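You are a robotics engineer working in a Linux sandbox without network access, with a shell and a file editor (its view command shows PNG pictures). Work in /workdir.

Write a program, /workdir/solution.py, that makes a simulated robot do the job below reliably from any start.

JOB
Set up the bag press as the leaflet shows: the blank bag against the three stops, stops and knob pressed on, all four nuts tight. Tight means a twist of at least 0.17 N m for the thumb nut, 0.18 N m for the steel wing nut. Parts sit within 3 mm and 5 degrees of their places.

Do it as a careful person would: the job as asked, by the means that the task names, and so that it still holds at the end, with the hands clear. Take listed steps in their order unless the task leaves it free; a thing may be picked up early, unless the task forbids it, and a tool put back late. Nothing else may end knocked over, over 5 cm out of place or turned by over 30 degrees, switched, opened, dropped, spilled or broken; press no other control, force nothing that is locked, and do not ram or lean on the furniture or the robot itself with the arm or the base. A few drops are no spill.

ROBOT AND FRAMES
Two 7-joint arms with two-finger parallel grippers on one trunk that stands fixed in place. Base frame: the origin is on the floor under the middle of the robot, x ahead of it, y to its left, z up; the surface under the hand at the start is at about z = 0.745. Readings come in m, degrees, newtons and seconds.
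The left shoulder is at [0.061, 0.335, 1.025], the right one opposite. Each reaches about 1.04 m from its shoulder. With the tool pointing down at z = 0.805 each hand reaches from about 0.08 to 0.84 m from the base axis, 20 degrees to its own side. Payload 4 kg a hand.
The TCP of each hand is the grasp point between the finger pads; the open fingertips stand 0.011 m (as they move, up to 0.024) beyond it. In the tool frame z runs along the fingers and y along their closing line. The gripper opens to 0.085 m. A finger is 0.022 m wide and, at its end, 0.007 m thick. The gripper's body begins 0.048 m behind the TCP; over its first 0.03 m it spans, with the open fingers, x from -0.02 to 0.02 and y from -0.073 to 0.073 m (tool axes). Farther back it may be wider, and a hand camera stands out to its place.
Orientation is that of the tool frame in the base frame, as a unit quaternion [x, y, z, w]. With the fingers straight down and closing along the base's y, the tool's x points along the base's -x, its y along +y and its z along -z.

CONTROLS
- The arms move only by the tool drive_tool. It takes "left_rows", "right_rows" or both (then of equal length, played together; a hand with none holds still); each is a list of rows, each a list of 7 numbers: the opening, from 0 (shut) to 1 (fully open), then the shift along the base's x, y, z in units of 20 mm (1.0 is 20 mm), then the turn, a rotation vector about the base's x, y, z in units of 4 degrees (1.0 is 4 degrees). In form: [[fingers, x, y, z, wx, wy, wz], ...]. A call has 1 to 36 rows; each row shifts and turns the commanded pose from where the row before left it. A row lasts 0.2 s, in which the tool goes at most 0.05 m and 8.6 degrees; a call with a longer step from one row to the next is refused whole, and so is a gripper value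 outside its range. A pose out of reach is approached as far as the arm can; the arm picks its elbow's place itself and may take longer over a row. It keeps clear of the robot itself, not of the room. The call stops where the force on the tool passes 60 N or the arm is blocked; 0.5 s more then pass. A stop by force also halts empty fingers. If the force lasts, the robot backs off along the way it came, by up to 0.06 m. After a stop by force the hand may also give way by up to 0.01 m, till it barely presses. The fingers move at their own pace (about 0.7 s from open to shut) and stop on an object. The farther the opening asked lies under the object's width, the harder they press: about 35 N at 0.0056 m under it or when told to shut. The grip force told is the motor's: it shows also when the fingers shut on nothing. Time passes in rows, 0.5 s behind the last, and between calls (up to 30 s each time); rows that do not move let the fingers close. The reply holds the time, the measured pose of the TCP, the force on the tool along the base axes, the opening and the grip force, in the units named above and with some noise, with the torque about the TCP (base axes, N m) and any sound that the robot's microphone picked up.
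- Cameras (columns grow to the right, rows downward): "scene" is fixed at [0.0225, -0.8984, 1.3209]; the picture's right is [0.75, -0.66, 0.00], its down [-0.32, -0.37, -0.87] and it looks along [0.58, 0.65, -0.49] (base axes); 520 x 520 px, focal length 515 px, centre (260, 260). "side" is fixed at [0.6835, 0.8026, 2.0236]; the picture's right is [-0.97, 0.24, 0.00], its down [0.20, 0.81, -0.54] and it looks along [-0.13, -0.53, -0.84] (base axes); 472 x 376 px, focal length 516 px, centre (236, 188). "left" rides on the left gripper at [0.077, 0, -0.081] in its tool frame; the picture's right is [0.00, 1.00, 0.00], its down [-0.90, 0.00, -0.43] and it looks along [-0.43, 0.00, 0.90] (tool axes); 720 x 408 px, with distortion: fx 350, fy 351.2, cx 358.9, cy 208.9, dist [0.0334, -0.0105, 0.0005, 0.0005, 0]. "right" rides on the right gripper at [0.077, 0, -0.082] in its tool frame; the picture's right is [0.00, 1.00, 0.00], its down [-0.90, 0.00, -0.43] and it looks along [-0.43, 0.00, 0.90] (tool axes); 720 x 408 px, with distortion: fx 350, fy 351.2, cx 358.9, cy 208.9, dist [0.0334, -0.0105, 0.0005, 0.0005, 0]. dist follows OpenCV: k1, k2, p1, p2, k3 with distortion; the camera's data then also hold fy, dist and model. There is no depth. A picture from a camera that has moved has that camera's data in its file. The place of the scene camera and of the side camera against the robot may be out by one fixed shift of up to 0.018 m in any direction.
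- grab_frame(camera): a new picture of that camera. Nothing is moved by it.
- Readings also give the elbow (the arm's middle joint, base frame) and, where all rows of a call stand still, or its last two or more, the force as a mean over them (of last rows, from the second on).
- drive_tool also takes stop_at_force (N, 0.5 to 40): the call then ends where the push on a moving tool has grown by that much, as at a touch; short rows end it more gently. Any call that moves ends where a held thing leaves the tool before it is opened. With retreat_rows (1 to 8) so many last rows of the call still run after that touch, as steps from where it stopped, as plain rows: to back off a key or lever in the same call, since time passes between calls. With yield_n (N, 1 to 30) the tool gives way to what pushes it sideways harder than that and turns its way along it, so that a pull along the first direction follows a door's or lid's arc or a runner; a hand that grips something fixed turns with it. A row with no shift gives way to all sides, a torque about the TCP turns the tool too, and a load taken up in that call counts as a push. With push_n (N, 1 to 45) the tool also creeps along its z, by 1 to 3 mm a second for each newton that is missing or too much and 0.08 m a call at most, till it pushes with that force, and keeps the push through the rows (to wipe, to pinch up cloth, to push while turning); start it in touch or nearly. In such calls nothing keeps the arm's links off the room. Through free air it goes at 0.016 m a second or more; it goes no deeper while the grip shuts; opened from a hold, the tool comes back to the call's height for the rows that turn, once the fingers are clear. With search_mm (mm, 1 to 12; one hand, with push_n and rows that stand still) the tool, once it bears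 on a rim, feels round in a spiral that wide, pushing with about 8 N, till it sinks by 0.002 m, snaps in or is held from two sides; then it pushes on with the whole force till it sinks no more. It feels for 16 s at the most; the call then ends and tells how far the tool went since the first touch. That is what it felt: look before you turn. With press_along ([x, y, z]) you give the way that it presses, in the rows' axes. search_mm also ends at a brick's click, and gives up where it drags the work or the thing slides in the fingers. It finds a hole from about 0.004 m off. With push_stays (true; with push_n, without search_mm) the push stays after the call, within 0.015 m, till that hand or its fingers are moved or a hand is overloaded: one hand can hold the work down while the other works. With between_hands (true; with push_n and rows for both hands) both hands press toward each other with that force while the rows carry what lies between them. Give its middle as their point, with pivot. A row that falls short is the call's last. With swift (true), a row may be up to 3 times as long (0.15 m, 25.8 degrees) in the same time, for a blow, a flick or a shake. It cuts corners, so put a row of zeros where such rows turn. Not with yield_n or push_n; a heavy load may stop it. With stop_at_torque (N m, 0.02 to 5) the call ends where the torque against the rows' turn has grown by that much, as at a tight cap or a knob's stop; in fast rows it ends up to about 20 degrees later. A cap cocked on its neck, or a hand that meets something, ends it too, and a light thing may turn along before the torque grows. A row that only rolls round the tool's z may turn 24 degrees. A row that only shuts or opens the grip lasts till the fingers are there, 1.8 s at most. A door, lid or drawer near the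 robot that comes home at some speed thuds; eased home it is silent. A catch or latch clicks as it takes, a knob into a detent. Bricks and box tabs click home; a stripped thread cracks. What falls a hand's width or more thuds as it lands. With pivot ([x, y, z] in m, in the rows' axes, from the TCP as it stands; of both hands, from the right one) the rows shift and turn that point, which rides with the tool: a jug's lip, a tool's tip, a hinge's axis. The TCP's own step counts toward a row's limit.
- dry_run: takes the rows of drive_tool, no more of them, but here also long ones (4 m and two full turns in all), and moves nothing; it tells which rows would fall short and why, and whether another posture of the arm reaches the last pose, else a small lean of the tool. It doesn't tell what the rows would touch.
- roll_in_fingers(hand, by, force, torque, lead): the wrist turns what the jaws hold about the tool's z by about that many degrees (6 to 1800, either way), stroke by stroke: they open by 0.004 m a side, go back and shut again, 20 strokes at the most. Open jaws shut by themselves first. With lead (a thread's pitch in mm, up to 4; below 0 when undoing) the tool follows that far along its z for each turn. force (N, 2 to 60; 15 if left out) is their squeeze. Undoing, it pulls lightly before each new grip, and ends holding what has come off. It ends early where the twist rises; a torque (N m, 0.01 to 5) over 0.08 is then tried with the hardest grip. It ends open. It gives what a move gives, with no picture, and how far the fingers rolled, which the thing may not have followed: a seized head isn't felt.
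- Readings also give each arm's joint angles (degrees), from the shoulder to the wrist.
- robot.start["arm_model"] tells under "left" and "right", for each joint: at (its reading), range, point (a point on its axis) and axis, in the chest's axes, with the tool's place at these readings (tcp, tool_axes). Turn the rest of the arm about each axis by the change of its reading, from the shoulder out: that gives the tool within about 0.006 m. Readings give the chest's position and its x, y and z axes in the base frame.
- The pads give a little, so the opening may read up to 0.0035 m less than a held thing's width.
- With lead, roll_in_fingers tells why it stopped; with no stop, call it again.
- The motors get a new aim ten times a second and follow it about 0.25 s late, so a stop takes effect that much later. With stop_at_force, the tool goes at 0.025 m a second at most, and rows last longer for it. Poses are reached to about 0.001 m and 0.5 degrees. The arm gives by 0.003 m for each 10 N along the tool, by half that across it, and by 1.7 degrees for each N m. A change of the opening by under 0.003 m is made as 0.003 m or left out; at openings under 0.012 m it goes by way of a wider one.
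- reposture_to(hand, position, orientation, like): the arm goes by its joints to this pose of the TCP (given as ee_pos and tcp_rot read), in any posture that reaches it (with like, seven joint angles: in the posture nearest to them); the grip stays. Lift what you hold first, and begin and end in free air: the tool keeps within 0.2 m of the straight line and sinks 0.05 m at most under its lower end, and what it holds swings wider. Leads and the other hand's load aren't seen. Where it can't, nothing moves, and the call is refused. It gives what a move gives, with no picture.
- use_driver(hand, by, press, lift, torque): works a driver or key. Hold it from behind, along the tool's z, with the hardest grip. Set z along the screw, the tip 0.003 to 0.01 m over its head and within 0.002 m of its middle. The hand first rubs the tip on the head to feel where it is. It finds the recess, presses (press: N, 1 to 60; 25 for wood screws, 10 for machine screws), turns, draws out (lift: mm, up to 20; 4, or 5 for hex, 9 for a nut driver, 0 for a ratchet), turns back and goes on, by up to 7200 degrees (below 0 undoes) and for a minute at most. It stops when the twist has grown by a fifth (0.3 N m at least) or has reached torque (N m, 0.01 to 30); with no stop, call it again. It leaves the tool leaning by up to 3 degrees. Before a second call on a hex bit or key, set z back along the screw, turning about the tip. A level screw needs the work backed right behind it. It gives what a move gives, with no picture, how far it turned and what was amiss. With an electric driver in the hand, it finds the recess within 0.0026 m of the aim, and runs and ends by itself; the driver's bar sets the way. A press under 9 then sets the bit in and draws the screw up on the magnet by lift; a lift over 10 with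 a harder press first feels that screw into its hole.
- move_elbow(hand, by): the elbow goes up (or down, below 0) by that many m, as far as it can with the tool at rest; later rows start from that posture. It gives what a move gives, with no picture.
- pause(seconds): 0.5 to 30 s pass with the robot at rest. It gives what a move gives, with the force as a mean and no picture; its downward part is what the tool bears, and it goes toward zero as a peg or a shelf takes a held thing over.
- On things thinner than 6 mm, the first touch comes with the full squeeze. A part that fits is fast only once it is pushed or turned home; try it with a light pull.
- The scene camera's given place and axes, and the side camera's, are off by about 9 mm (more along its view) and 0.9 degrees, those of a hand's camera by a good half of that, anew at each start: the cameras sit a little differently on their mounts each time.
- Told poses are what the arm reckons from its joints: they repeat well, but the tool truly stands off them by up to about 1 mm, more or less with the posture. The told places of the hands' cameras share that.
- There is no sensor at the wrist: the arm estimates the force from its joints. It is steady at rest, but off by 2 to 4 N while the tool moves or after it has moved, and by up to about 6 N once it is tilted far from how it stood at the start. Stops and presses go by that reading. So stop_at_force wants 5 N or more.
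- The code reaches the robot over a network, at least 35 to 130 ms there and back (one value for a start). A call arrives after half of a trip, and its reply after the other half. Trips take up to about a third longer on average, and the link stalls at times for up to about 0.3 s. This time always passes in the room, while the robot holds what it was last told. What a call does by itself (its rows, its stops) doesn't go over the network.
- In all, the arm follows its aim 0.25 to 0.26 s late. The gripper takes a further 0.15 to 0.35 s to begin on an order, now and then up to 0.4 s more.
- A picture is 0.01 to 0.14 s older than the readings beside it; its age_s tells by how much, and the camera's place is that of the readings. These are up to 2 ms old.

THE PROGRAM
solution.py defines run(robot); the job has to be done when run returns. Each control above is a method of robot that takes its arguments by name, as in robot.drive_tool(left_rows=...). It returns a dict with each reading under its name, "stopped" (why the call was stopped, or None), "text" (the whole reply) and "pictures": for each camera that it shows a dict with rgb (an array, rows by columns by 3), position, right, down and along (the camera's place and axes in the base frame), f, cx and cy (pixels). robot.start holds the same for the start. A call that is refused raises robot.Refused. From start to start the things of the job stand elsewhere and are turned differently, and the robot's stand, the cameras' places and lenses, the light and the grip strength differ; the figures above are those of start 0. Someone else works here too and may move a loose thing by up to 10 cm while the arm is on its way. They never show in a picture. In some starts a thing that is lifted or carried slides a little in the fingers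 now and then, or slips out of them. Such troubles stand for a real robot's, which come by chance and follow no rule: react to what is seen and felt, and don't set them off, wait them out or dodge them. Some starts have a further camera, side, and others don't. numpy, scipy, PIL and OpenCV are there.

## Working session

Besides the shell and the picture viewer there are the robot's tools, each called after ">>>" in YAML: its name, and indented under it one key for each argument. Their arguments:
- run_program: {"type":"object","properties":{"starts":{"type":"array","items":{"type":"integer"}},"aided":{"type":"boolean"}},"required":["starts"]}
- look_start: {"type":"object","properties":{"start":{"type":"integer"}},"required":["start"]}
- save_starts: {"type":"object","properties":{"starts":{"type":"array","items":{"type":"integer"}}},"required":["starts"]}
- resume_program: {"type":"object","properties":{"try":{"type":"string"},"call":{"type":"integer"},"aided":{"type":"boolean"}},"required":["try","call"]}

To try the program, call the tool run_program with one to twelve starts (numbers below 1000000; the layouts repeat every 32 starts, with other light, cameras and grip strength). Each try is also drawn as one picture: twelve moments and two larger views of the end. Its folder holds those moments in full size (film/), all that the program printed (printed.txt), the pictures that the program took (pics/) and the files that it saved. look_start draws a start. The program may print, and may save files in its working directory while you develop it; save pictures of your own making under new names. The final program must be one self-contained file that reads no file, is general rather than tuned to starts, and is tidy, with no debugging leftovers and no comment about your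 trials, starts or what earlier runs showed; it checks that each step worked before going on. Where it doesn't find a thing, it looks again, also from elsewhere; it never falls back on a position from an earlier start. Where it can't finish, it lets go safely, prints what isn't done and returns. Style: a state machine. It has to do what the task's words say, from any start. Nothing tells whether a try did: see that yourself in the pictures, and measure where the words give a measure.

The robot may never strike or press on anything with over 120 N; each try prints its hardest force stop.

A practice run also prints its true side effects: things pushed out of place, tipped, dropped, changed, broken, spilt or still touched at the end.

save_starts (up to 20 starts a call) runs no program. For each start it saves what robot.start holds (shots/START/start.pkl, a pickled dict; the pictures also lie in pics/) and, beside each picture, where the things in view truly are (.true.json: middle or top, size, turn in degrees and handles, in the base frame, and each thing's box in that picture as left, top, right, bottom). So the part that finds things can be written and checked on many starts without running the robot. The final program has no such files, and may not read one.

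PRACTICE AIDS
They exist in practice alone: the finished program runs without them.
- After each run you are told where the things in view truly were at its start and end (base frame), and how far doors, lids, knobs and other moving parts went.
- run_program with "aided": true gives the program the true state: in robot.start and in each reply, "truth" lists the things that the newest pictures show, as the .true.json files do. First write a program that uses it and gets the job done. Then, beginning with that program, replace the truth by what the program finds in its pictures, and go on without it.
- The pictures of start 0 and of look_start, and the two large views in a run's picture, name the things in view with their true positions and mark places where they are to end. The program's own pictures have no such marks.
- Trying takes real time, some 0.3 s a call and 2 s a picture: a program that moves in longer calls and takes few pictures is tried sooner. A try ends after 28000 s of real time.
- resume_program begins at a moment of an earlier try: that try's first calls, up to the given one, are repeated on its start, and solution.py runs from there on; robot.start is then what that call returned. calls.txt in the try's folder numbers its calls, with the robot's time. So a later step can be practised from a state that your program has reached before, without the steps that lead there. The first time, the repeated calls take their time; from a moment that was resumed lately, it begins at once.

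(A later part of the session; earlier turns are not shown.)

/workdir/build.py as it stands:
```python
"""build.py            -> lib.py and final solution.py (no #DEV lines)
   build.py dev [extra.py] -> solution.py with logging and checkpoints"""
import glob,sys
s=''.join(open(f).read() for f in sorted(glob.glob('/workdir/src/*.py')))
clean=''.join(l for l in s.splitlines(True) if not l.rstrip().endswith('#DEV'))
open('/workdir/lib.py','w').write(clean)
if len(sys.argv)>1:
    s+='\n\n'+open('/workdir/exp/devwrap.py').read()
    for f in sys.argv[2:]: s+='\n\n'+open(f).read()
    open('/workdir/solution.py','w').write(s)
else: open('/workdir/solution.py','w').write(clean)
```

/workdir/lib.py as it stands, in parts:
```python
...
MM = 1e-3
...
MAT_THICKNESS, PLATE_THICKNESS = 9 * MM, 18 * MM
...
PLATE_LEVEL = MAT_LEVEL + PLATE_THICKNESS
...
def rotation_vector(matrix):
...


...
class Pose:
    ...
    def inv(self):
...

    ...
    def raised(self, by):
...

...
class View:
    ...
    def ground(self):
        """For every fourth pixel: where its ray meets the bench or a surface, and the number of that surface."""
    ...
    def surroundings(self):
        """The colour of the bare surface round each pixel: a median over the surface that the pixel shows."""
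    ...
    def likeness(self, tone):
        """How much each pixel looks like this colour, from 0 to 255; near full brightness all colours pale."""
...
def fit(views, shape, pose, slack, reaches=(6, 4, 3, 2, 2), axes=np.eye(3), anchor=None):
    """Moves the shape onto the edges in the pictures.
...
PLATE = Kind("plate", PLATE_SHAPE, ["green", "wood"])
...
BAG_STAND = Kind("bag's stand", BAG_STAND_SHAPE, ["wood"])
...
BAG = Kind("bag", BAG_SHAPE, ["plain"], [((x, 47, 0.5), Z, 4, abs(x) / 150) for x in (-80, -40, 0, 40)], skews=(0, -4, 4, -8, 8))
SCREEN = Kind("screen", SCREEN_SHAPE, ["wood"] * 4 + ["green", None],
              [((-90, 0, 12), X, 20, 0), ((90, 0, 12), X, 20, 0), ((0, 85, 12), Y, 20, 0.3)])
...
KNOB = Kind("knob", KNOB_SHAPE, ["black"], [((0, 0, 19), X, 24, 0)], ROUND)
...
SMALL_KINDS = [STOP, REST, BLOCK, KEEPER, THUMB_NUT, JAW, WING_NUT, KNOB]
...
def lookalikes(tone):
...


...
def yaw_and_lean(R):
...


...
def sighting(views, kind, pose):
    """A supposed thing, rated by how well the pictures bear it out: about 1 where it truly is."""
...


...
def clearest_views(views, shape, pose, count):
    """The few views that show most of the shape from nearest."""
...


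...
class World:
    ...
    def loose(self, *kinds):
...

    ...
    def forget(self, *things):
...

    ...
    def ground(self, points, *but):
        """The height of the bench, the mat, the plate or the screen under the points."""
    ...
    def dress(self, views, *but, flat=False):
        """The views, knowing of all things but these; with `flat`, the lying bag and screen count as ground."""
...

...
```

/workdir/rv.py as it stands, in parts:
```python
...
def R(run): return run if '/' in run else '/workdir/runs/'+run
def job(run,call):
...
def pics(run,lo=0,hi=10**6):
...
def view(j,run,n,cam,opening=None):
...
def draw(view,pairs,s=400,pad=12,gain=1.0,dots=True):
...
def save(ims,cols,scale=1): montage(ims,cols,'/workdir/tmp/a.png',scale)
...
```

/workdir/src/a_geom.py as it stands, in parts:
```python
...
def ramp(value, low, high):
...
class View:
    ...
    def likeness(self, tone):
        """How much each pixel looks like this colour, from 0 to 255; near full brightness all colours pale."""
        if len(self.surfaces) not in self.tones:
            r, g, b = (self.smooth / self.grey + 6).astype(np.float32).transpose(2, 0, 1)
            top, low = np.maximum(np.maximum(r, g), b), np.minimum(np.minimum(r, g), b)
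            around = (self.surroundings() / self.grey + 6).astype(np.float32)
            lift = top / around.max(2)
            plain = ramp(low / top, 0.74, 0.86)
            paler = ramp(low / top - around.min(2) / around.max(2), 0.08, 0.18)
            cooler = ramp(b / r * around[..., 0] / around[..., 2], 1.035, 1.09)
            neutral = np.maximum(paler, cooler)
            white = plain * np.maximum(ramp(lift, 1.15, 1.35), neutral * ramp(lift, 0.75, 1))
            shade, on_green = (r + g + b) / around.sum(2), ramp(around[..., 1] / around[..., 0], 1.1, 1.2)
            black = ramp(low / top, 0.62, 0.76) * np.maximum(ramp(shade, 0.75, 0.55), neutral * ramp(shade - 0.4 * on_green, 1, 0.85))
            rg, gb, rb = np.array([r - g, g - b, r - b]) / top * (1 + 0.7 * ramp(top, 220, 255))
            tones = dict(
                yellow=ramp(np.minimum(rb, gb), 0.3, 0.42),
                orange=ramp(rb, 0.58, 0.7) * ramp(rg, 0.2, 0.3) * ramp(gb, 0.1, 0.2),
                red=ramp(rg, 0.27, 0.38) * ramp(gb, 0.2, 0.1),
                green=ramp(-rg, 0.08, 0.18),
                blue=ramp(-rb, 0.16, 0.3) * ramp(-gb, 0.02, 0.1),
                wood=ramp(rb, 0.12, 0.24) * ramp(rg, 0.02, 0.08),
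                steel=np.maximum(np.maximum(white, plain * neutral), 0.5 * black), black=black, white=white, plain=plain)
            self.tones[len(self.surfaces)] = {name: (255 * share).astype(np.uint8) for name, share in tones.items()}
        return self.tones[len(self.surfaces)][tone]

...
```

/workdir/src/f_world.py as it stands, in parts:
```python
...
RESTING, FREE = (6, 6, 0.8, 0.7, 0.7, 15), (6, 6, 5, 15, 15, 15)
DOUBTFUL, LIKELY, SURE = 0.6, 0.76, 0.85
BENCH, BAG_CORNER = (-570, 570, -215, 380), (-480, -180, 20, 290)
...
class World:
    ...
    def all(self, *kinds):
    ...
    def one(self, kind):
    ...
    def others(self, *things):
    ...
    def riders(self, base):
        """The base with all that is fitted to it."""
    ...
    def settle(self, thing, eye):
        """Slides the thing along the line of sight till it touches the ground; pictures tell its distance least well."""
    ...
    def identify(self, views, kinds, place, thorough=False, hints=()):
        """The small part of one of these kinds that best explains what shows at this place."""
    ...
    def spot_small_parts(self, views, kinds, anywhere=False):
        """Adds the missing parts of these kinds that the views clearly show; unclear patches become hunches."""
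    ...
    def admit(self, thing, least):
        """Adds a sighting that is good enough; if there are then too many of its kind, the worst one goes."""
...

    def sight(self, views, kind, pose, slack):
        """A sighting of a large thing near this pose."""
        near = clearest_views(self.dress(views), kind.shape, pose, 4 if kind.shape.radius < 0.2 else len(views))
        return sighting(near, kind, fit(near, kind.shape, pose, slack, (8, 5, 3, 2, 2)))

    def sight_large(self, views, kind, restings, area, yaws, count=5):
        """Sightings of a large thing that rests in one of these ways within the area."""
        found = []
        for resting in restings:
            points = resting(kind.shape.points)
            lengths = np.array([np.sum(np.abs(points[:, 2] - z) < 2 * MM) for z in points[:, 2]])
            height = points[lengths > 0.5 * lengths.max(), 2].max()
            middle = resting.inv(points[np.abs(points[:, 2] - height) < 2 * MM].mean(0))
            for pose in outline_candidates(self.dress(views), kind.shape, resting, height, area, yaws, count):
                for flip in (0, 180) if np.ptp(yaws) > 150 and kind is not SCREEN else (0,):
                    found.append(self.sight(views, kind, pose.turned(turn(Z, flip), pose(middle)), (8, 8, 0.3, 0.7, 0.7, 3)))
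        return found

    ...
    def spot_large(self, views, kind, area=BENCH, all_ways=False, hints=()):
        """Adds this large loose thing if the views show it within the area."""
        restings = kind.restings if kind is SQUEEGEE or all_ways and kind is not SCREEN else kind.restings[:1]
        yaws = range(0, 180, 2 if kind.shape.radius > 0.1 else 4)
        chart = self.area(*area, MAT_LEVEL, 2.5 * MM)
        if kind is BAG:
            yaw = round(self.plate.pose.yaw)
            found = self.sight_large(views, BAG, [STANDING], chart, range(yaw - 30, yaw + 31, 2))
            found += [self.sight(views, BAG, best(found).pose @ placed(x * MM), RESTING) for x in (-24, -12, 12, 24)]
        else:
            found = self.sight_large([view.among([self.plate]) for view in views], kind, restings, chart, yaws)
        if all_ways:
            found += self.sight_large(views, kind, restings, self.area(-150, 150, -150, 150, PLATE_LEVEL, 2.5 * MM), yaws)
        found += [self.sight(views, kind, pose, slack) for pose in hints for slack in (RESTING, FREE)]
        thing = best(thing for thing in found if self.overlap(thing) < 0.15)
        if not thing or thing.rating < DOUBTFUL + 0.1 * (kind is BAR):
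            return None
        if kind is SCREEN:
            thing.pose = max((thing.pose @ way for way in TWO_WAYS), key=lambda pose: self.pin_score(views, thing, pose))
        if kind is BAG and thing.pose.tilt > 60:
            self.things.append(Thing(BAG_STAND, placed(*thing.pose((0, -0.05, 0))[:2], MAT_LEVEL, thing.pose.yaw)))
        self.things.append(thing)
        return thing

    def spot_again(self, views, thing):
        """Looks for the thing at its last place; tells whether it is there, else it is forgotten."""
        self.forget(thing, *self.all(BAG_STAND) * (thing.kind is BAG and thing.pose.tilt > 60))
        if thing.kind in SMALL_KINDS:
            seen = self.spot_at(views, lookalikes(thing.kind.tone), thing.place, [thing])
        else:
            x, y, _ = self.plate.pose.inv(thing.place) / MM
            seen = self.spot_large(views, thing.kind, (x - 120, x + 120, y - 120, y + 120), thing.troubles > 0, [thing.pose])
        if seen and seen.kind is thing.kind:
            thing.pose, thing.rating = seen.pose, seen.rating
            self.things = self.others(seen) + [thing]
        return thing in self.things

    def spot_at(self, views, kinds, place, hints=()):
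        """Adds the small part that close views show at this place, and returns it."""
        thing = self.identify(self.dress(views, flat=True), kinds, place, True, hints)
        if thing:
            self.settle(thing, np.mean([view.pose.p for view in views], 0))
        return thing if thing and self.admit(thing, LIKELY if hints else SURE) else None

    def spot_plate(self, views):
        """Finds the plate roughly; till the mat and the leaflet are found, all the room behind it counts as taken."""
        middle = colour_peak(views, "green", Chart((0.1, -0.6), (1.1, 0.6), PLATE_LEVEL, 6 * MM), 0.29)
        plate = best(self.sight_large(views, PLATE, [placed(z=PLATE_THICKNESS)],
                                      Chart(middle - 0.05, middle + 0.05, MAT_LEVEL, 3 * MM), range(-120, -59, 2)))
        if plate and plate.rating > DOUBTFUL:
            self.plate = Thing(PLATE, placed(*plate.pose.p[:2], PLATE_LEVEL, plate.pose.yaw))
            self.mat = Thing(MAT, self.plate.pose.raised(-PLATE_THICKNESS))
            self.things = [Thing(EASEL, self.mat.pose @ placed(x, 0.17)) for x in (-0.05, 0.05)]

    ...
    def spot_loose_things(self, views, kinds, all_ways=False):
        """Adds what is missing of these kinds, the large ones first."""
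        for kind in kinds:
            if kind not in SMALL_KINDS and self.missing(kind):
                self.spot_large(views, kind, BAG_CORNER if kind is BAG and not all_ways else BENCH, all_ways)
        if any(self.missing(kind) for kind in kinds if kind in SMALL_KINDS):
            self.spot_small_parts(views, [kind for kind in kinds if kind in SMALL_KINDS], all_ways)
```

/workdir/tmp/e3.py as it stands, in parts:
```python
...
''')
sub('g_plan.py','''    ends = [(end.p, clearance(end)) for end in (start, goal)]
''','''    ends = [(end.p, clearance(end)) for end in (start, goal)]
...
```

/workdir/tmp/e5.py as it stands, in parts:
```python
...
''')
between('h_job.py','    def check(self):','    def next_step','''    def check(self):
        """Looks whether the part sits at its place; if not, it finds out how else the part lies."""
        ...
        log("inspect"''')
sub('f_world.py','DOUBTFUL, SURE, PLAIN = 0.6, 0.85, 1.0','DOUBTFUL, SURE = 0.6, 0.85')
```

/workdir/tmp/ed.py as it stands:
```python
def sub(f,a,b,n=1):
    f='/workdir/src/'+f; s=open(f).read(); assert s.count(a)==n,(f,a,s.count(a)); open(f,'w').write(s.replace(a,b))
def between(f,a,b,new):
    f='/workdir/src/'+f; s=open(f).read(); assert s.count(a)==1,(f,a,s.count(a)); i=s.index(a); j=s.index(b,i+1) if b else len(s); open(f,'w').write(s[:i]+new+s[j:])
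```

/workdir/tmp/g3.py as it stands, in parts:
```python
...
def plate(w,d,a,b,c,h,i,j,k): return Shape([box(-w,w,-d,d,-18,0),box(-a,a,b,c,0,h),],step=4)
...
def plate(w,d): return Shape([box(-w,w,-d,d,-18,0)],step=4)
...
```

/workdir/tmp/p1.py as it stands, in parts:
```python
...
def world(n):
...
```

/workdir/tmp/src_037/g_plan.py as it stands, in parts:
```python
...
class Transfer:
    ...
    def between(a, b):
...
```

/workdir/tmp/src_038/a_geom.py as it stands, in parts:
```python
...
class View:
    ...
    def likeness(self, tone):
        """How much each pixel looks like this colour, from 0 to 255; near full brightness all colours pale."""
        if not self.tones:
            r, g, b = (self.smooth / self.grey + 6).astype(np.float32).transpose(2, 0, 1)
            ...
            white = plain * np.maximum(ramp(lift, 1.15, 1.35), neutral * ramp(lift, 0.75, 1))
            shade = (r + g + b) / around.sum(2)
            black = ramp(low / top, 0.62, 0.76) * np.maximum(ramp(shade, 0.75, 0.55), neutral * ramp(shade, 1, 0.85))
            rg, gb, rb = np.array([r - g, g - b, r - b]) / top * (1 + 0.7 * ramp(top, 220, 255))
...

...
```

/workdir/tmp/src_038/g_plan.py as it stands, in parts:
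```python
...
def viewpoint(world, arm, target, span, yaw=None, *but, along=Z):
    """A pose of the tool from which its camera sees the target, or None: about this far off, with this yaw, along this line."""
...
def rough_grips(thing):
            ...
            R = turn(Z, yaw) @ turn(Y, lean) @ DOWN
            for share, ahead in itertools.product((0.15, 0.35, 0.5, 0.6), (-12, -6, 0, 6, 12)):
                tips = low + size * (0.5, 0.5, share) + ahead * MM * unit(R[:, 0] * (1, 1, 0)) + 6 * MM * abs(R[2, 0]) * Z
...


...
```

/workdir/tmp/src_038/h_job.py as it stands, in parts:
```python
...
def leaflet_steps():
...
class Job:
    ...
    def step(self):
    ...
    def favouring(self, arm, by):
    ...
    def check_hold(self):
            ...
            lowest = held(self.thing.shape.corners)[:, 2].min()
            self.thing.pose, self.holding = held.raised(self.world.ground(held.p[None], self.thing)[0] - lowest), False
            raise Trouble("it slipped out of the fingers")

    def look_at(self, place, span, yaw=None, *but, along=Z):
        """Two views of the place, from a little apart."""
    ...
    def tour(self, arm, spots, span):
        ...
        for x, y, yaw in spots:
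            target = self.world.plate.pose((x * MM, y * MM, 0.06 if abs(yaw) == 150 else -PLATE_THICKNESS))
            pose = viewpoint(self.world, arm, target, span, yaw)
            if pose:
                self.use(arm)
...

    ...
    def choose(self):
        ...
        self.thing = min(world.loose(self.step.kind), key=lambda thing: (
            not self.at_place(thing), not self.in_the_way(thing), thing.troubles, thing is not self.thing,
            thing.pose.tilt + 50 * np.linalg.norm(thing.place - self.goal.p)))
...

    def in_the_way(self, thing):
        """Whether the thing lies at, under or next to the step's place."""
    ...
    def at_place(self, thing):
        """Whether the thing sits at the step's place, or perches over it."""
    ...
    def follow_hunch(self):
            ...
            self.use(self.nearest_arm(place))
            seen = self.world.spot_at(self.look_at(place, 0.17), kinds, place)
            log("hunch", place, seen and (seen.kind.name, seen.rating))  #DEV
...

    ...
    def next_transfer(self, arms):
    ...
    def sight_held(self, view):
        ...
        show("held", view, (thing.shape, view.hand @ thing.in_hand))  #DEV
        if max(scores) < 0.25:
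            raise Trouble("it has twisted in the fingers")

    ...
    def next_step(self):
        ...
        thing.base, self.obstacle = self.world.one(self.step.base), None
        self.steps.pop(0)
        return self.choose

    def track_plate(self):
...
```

View /workdir/tmp/a.png

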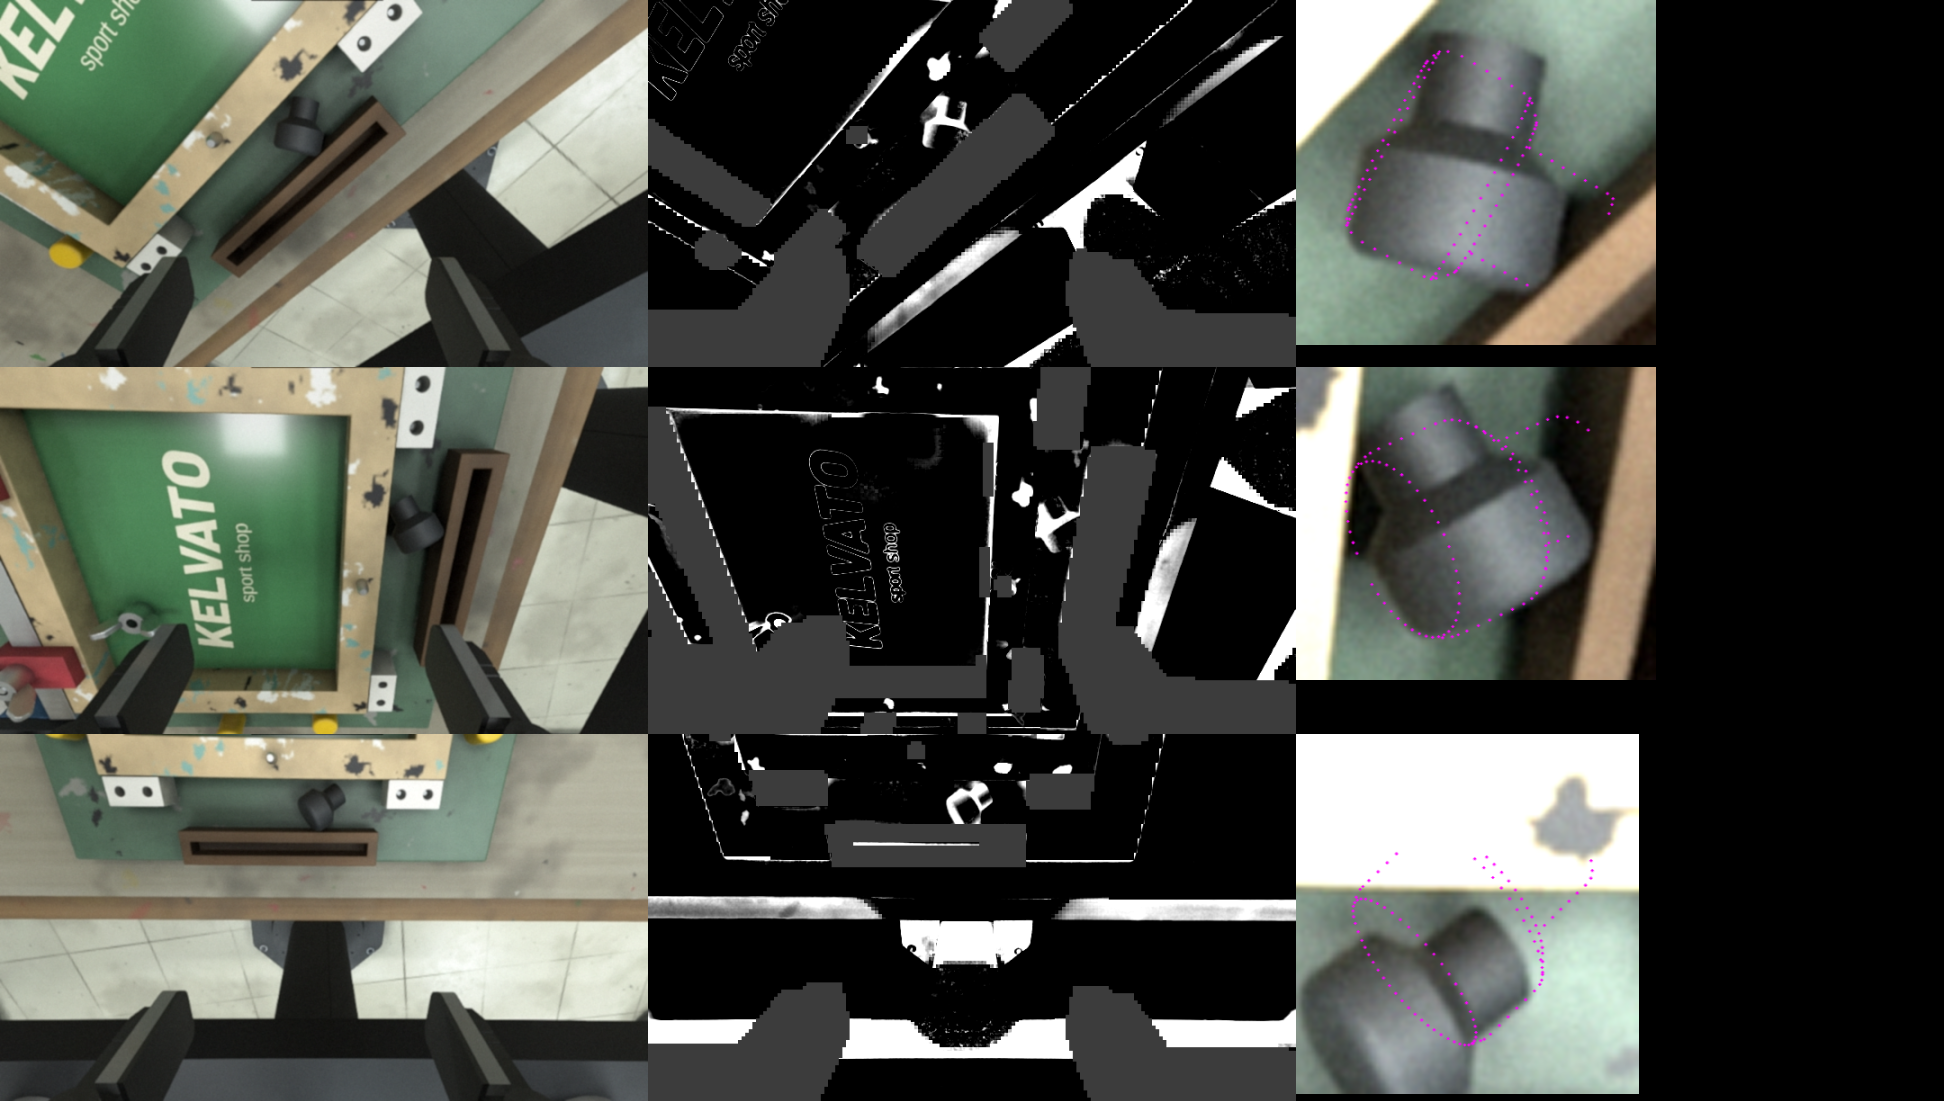

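```bash
cd /workdir; cat > tmp/t3.py <<'E'
from rv import *
run='038_start282'
j=job(run,1481); w=j.world; w.forget(*w.loose(KNOB))
for n,pts in ((1483,[(333,150),(325,145),(335,120),(290,175),(375,115)]),(1491,[(352,80),(260,70)])):
    v=w.dress([view(j,run,n,'right',0.085)],flat=True)[0]; a=v.surroundings(); print(v.grey)
    for x,y in pts: print(v.smooth[y,x]/v.grey+6,a[y,x]/v.grey+6,v.ground[1][y//4,x//4],v.likeness('black')[y,x],v.likeness('steel')[y,x],v.likeness('plain')[y,x])
E
./py tmp/t3.py; grep -n "def colour_cast" -A12 src/d_calib.py
```

```text
[1.04 1.03 0.92]
[78.64 82.68 92.6 ] [67.28 77.76 78.58] 2 0 33 232
[62.7  65.17 72.57] [69.2  79.7  80.75] 2 0 0 255
[59.69 61.48 68.88] [71.11 80.67 81.83] 2 0 0 255
[77.96 92.37 91.02] [67.28 79.7  78.58] 2 0 9 220
[72.62 85.54 87.08] [73.03 82.61 86.16] 2 0 0 199
[1.04 1.03 0.92]
[68.87 71.36 80.55] [78.77 89.4  92.66] 2 0 0 244
[ 88.49 106.74 103.16] [77.81 93.27 90.5 ] 2 0 0 189
33:def colour_cast(colours):
34-    """The tint of pixels that are mostly grey in truth."""
35-    return np.median((colours + 6) / (colours + 6).mean(1, keepdims=True), 0)
36-
37-
38-def mount_by_pads(arm, pictures, shifts):
39-    """The camera's mount as the open finger pads tell it; they alone stay sharp in the mean picture."""
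40-    mean = dict(pictures[0], rgb=np.mean([p["rgb"] for p in pictures], 0),
41-                position=np.zeros(3), right=X, down=Y, along=Z)
42-    views, shape = [View(mean)], pad_shape(round(arm.opening / MM, 1))
43-    expected = (arm.told_camera @ arm.mount).inv
44-    tries = [fit(views, shape, expected.shifted(np.array(shift) * (MM, MM, 1.5 * MM)), (8, 8, 12, 0.01, 0.01, 0.01), (12, 8, 5, 3, 2, 2))
45-             for shift in itertools.product(shifts, repeat=3)]
```

```bash
cd /workdir/tmp; cat > e1.py <<'E'
from ed import *
sub('a_geom.py','''            neutral = np.maximum(paler, cooler)
''','''            greenness = 2 * around[..., 1] / (around[..., 0] + around[..., 2])
            less_green = ramp(greenness, 1.03, 1.06) * ramp(greenness - 2 * g / (r + b), 0.035, 0.075)
            neutral = np.maximum(np.maximum(paler, cooler), less_green)
''')
sub('a_geom.py','''            shade, on_green = (r + g + b) / around.sum(2), ramp(around[..., 1] / around[..., 0], 1.1, 1.2)
''','''            shade = (r + g + b) / around.sum(2)
''')
sub('a_geom.py','shade - 0.4 * on_green','shade - 0.4 * less_green')
E
python3 e1.py; cd ..; python3 build.py; ./py tmp/t1.py
```

```text
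[(1483, 'right'), (1485, 'right')]
('knob', array([  27.77, -112.23,   10.75]), 69.03757700213895, np.float64(0.8784014075993705), np.float64(0.0)) 2.5380752086639404
search [(array([  27.85, -112.17,   10.53]), np.float64(0.9071217695083287))] [] 1.0096487998962402
[(1499, 'right'), (1502, 'left')]
('knob', array([  27.89, -111.75,   10.53]), 70.49924157238719, np.float64(0.6758691146264936), np.float64(0.0)) 2.1247029304504395
search [] [(np.float64(0.72), array([  21.04, -111.71])), (np.float64(0.22), array([ 69.06, -53.22])), (np.float64(0.24), array([ -55.5 , -203.18])), (np.float64(0.23), array([  45.  , -207.71])), (0.0, array([75.07, -3.72])), (np.float64(0.36), array([-38.91,  54.82])), (np.float64(-0.14), array([-121.46, -105.66])), (0.0, array([-112.43,  -11.16])), (np.float64(-0.03), array([  87.  , -201.73])), (np.float64(-0.07), array([  9.07, -21.7 ])), (np.float64(0.21), array([ -64.47, -128.18])), (np.float64(0.06), array([-85.43, -20.17]))] 4.443164825439453
[(1491, 'right'), (1493, 'right'), (1495, 'right'), (1497, 'right')]
('knob', array([  28.21, -112.3 ,   10.54]), 70.16078201757514, np.float64(0.8584804659116578), np.float64(0.0)) 3.0490760803222656
search [(array([  28.2 , -112.3 ,   10.48]), np.float64(0.8574052615509168))] [] 1.9813358783721924
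```

View /workdir/tmp/a.png

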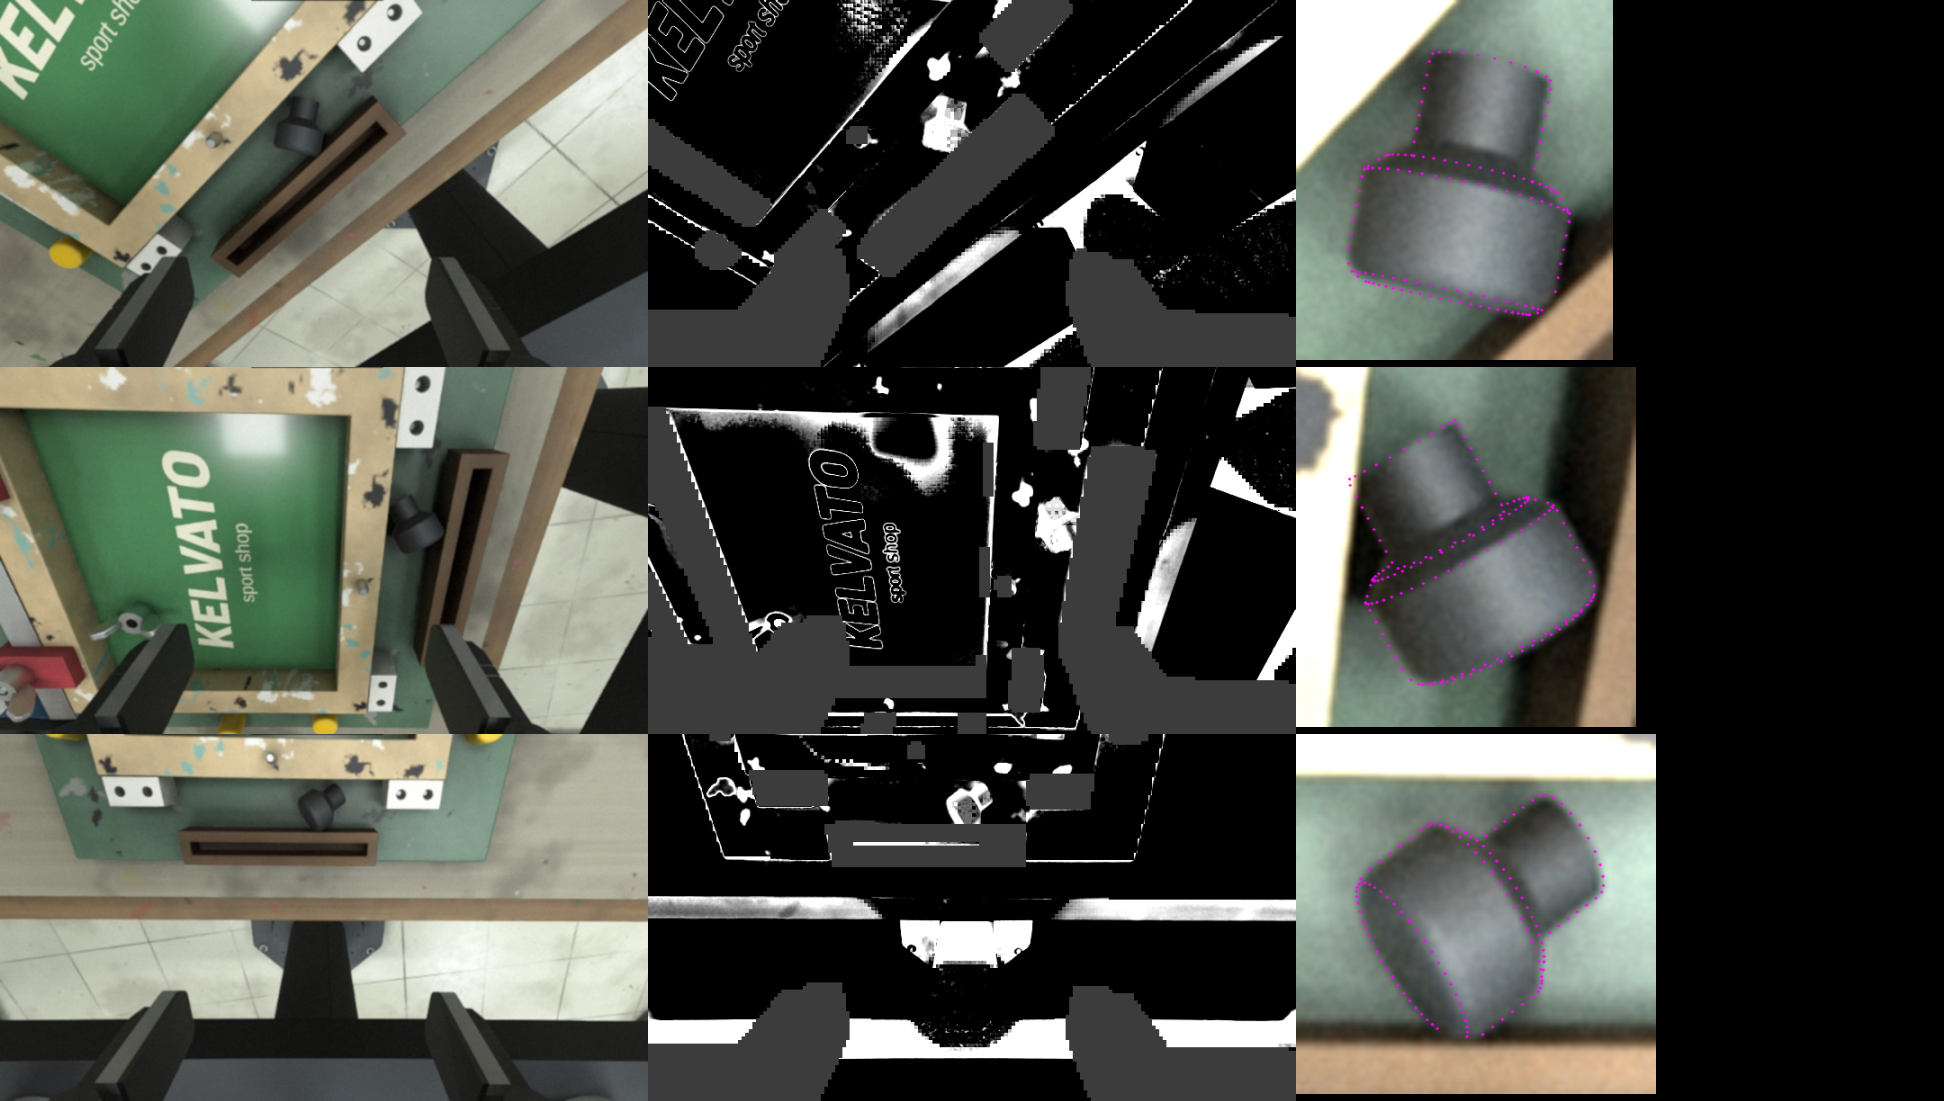

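```bash
cd /workdir/tmp; cat > e1.py <<'E'
from ed import *
between('f_world.py','    def sight(self, views, kind, pose, slack):','    def sight_large(self','''    def sight(self, views, kind, pose, slack):
        """A sighting of a large thing near this pose."""
        near = clearest_views(self.dress(views), kind.shape, pose, 4 if kind.shape.radius < 0.2 else len(views))
        return sighting(near, kind, fit(near, kind.shape, pose, slack, (12, 8) * (slack is FREE) + (8, 5, 3, 2, 2)))

''')
sub('f_world.py','''        if all_ways:
            found += self.sight_large(views, kind, restings, self.area(-150, 150, -150, 150, PLATE_LEVEL, 2.5 * MM), yaws)
        found += [self.sight(views, kind, pose, slack) for pose in hints for slack in (RESTING, FREE)]
''','''        for rise in (-0.009, 0, 0.01, 0.02) * all_ways:
            found += self.sight_large(views, kind, restings, self.area(-250, 250, -150, 150, PLATE_LEVEL + rise, 2.5 * MM), yaws, 2)
        hints = [*hints, *(thing.pose for thing in sorted(found, key=lambda thing: -thing.rating)[:8 * all_ways])]
        found += [self.sight(views, kind, pose, slack) for pose in hints for slack in (RESTING, FREE)]
''')
sub('f_world.py','BAG_CORNER if kind is BAG and not all_ways else BENCH','BAG_CORNER if kind is BAG else BENCH')
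between('f_world.py','    def spot_again(self','    def spot_plate(self','''    def spot_again(self, views, thing):
        """Looks for the thing at its last place, and then all round; tells whether it shows, else it is forgotten."""
        self.forget(thing, *self.all(BAG_STAND) * (thing.kind is BAG and thing.pose.tilt > 60))
        if thing.kind in SMALL_KINDS:
            least = np.clip(thing.rating - 0.08, DOUBTFUL, LIKELY) if thing.rating else SURE
            seen = self.spot_at(views, lookalikes(thing.kind.tone), thing.place, least, [thing])
            if not seen:
                known, self.hunches = list(self.things), []
                self.spot_small_parts(views, [thing.kind], True)
                seen = next(iter(self.others(*known)), None)
        else:
            x, y, _ = self.plate.pose.inv(thing.place) / MM
            area = BAG_CORNER if thing.kind is BAG else (x - 120, x + 120, y - 120, y + 120)
            seen = self.spot_large(views, thing.kind, area, thing.troubles > 0, [thing.pose])
        if seen and seen.kind is thing.kind:
            thing.pose, thing.rating = seen.pose, seen.rating
            self.things = self.others(seen) + [thing]
        return thing in self.things

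    def spot_at(self, views, kinds, place, least, hints=()):
        """Adds the small part that close views show at this place, if they show it so well, and returns it."""
        thing = self.identify(self.dress(views, flat=True), kinds, place, True, hints)
        if thing:
            self.settle(thing, np.mean([view.pose.p for view in views], 0))
        return thing if thing and self.admit(thing, least) else None

''')
sub('h_job.py','seen = self.world.spot_at(self.look_at(place, 0.17), kinds, place)','seen = self.world.spot_at(self.look_at(place, 0.17), kinds, place, SURE - 0.04 * self.step.searches)')
sub('h_job.py','''            self.thing.pose, self.holding = held.raised(self.world.ground(held.p[None], self.thing)[0] - lowest), False
''','''            self.thing.pose = held.raised(self.world.ground(held.p[None], self.thing)[0] - lowest)
            self.thing.rating, self.holding = 0.0, False
''')
sub('h_job.py','not self.at_place(thing), not self.in_the_way(thing), thing.troubles,','not self.at_place(thing), thing.rating > 0, not self.in_the_way(thing), thing.troubles,')
sub('h_job.py','''            target = self.world.plate.pose((x * MM, y * MM, 0.06 if abs(yaw) == 150 else -PLATE_THICKNESS))
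            pose = viewpoint(self.world, arm, target, span, yaw)
''','''            target = self.world.plate.pose((x * MM, y * MM, 0.06 if abs(yaw) == 150 else -PLATE_THICKNESS))
            pose = viewpoint(self.world, arm, target, span, yaw, *self.world.all(SCREEN), *self.world.one(PLATE).riders_placeholder)
''')
sub('h_job.py',', *self.world.all(SCREEN), *self.world.one(PLATE).riders_placeholder)',', *self.world.riders(self.world.plate))')
sub('g_plan.py','(0.15, 0.35, 0.5, 0.6)','(0.15, 0.35, 0.5, 0.6, 0.72)')
sub('h_job.py','''        if max(scores) < 0.25:
''','''        if max(scores) < 0.25 or clearly and np.linalg.norm(rotation_vector(slid.R @ expected.R.T)) > 9:
''')
sub('h_job.py','''        self.steps.pop(0)
        return self.choose
''','''        if self.steps.pop(0).troubles and thing.kind is SCREEN:
            return self.recheck_bag
        return self.choose

    def recheck_bag(self):
        """Takes up the bag's step again: a screen that went in badly may have shifted the bag."""
        self.steps.insert(0, next(step for step in leaflet_steps() if step.kind is BAG))
        self.thing = self.world.one(BAG)
        self.thing.base = None
        return self.align_bag
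''')
E
python3 e1.py; cd ..; python3 build.py; cat > tmp/t1.py <<'E'
from rv import *
import time
ims=[]
run='038_start283'
j=job(run,668); w=j.world; t=w.one(SCREEN); t.troubles=1
V=[view(j,run,*p,0.085) for p in pics(run,668,672)]
t0=time.time(); print(w.spot_again(V,t),t.pose.p,t.pose.yaw,t.pose.tilt,t.rating,time.time()-t0)
ims+=[draw(v,[(t.shape,t.pose)],700) for v in w.dress(V,t)]
j.thing=t; t0=time.time(); tr=j.next_transfer(j.favouring(j.arms[0],0.3)); print(tr and (tr.arm.side,tr.final,tr.rough,tr.cost),time.time()-t0)
w.forget(t); V=[view(j,run,*p,0.085) for p in pics(run,676,686)]
t0=time.time(); t=w.spot_large(V,SCREEN,BENCH,True); print(t.pose.p,t.pose.yaw,t.pose.tilt,t.rating,time.time()-t0)
run='038_start284'
j=job(run,689); t0=time.time(); tr=j.next_transfer(j.favouring(j.arms[1],0.3)); print(tr and (tr.arm.side,tr.final,tr.rough,tr.cost,tr.width,(tr.start@tr.take).p,yaw_and_lean((tr.start@tr.take).R)),time.time()-t0)
run='038_start282'
j=job(run,1481); w=j.world; t=w.one(KNOB); t.rating=0; V=[view(j,run,*p,0.085) for p in pics(run,1481,1485)]
print(w.spot_again(V,t),t.rating); j.thing=t
t0=time.time(); tr=j.next_transfer(j.favouring(j.arms[1],0.3)); print(tr and (tr.arm.side,tr.final,tr.rough,tr.cost,tr.width,(tr.start@tr.take).p,yaw_and_lean((tr.start@tr.take).R)),time.time()-t0)
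save(ims,2)
E
./py tmp/t1.py
```

```text
True [0.43 0.03 0.79] -82.84021269062406 4.252843966763527 0.817890404247955 6.080281734466553
('left', True, False, np.float64(0.03491112796455121)) 0.9695231914520264
[0.43 0.03 0.79] -82.87121542806065 4.375133739515283 0.8482570101503011 11.435272693634033
None 31.7747163772583
True 0.879549238901309
('right', False, True, np.float64(2.618957665143846), np.float64(0.03111557578208229), array([ 0.43, -0.01,  0.8 ]), (-2.868106637023832e-15, array([-0., -0.,  0.]))) 20.275524616241455
```

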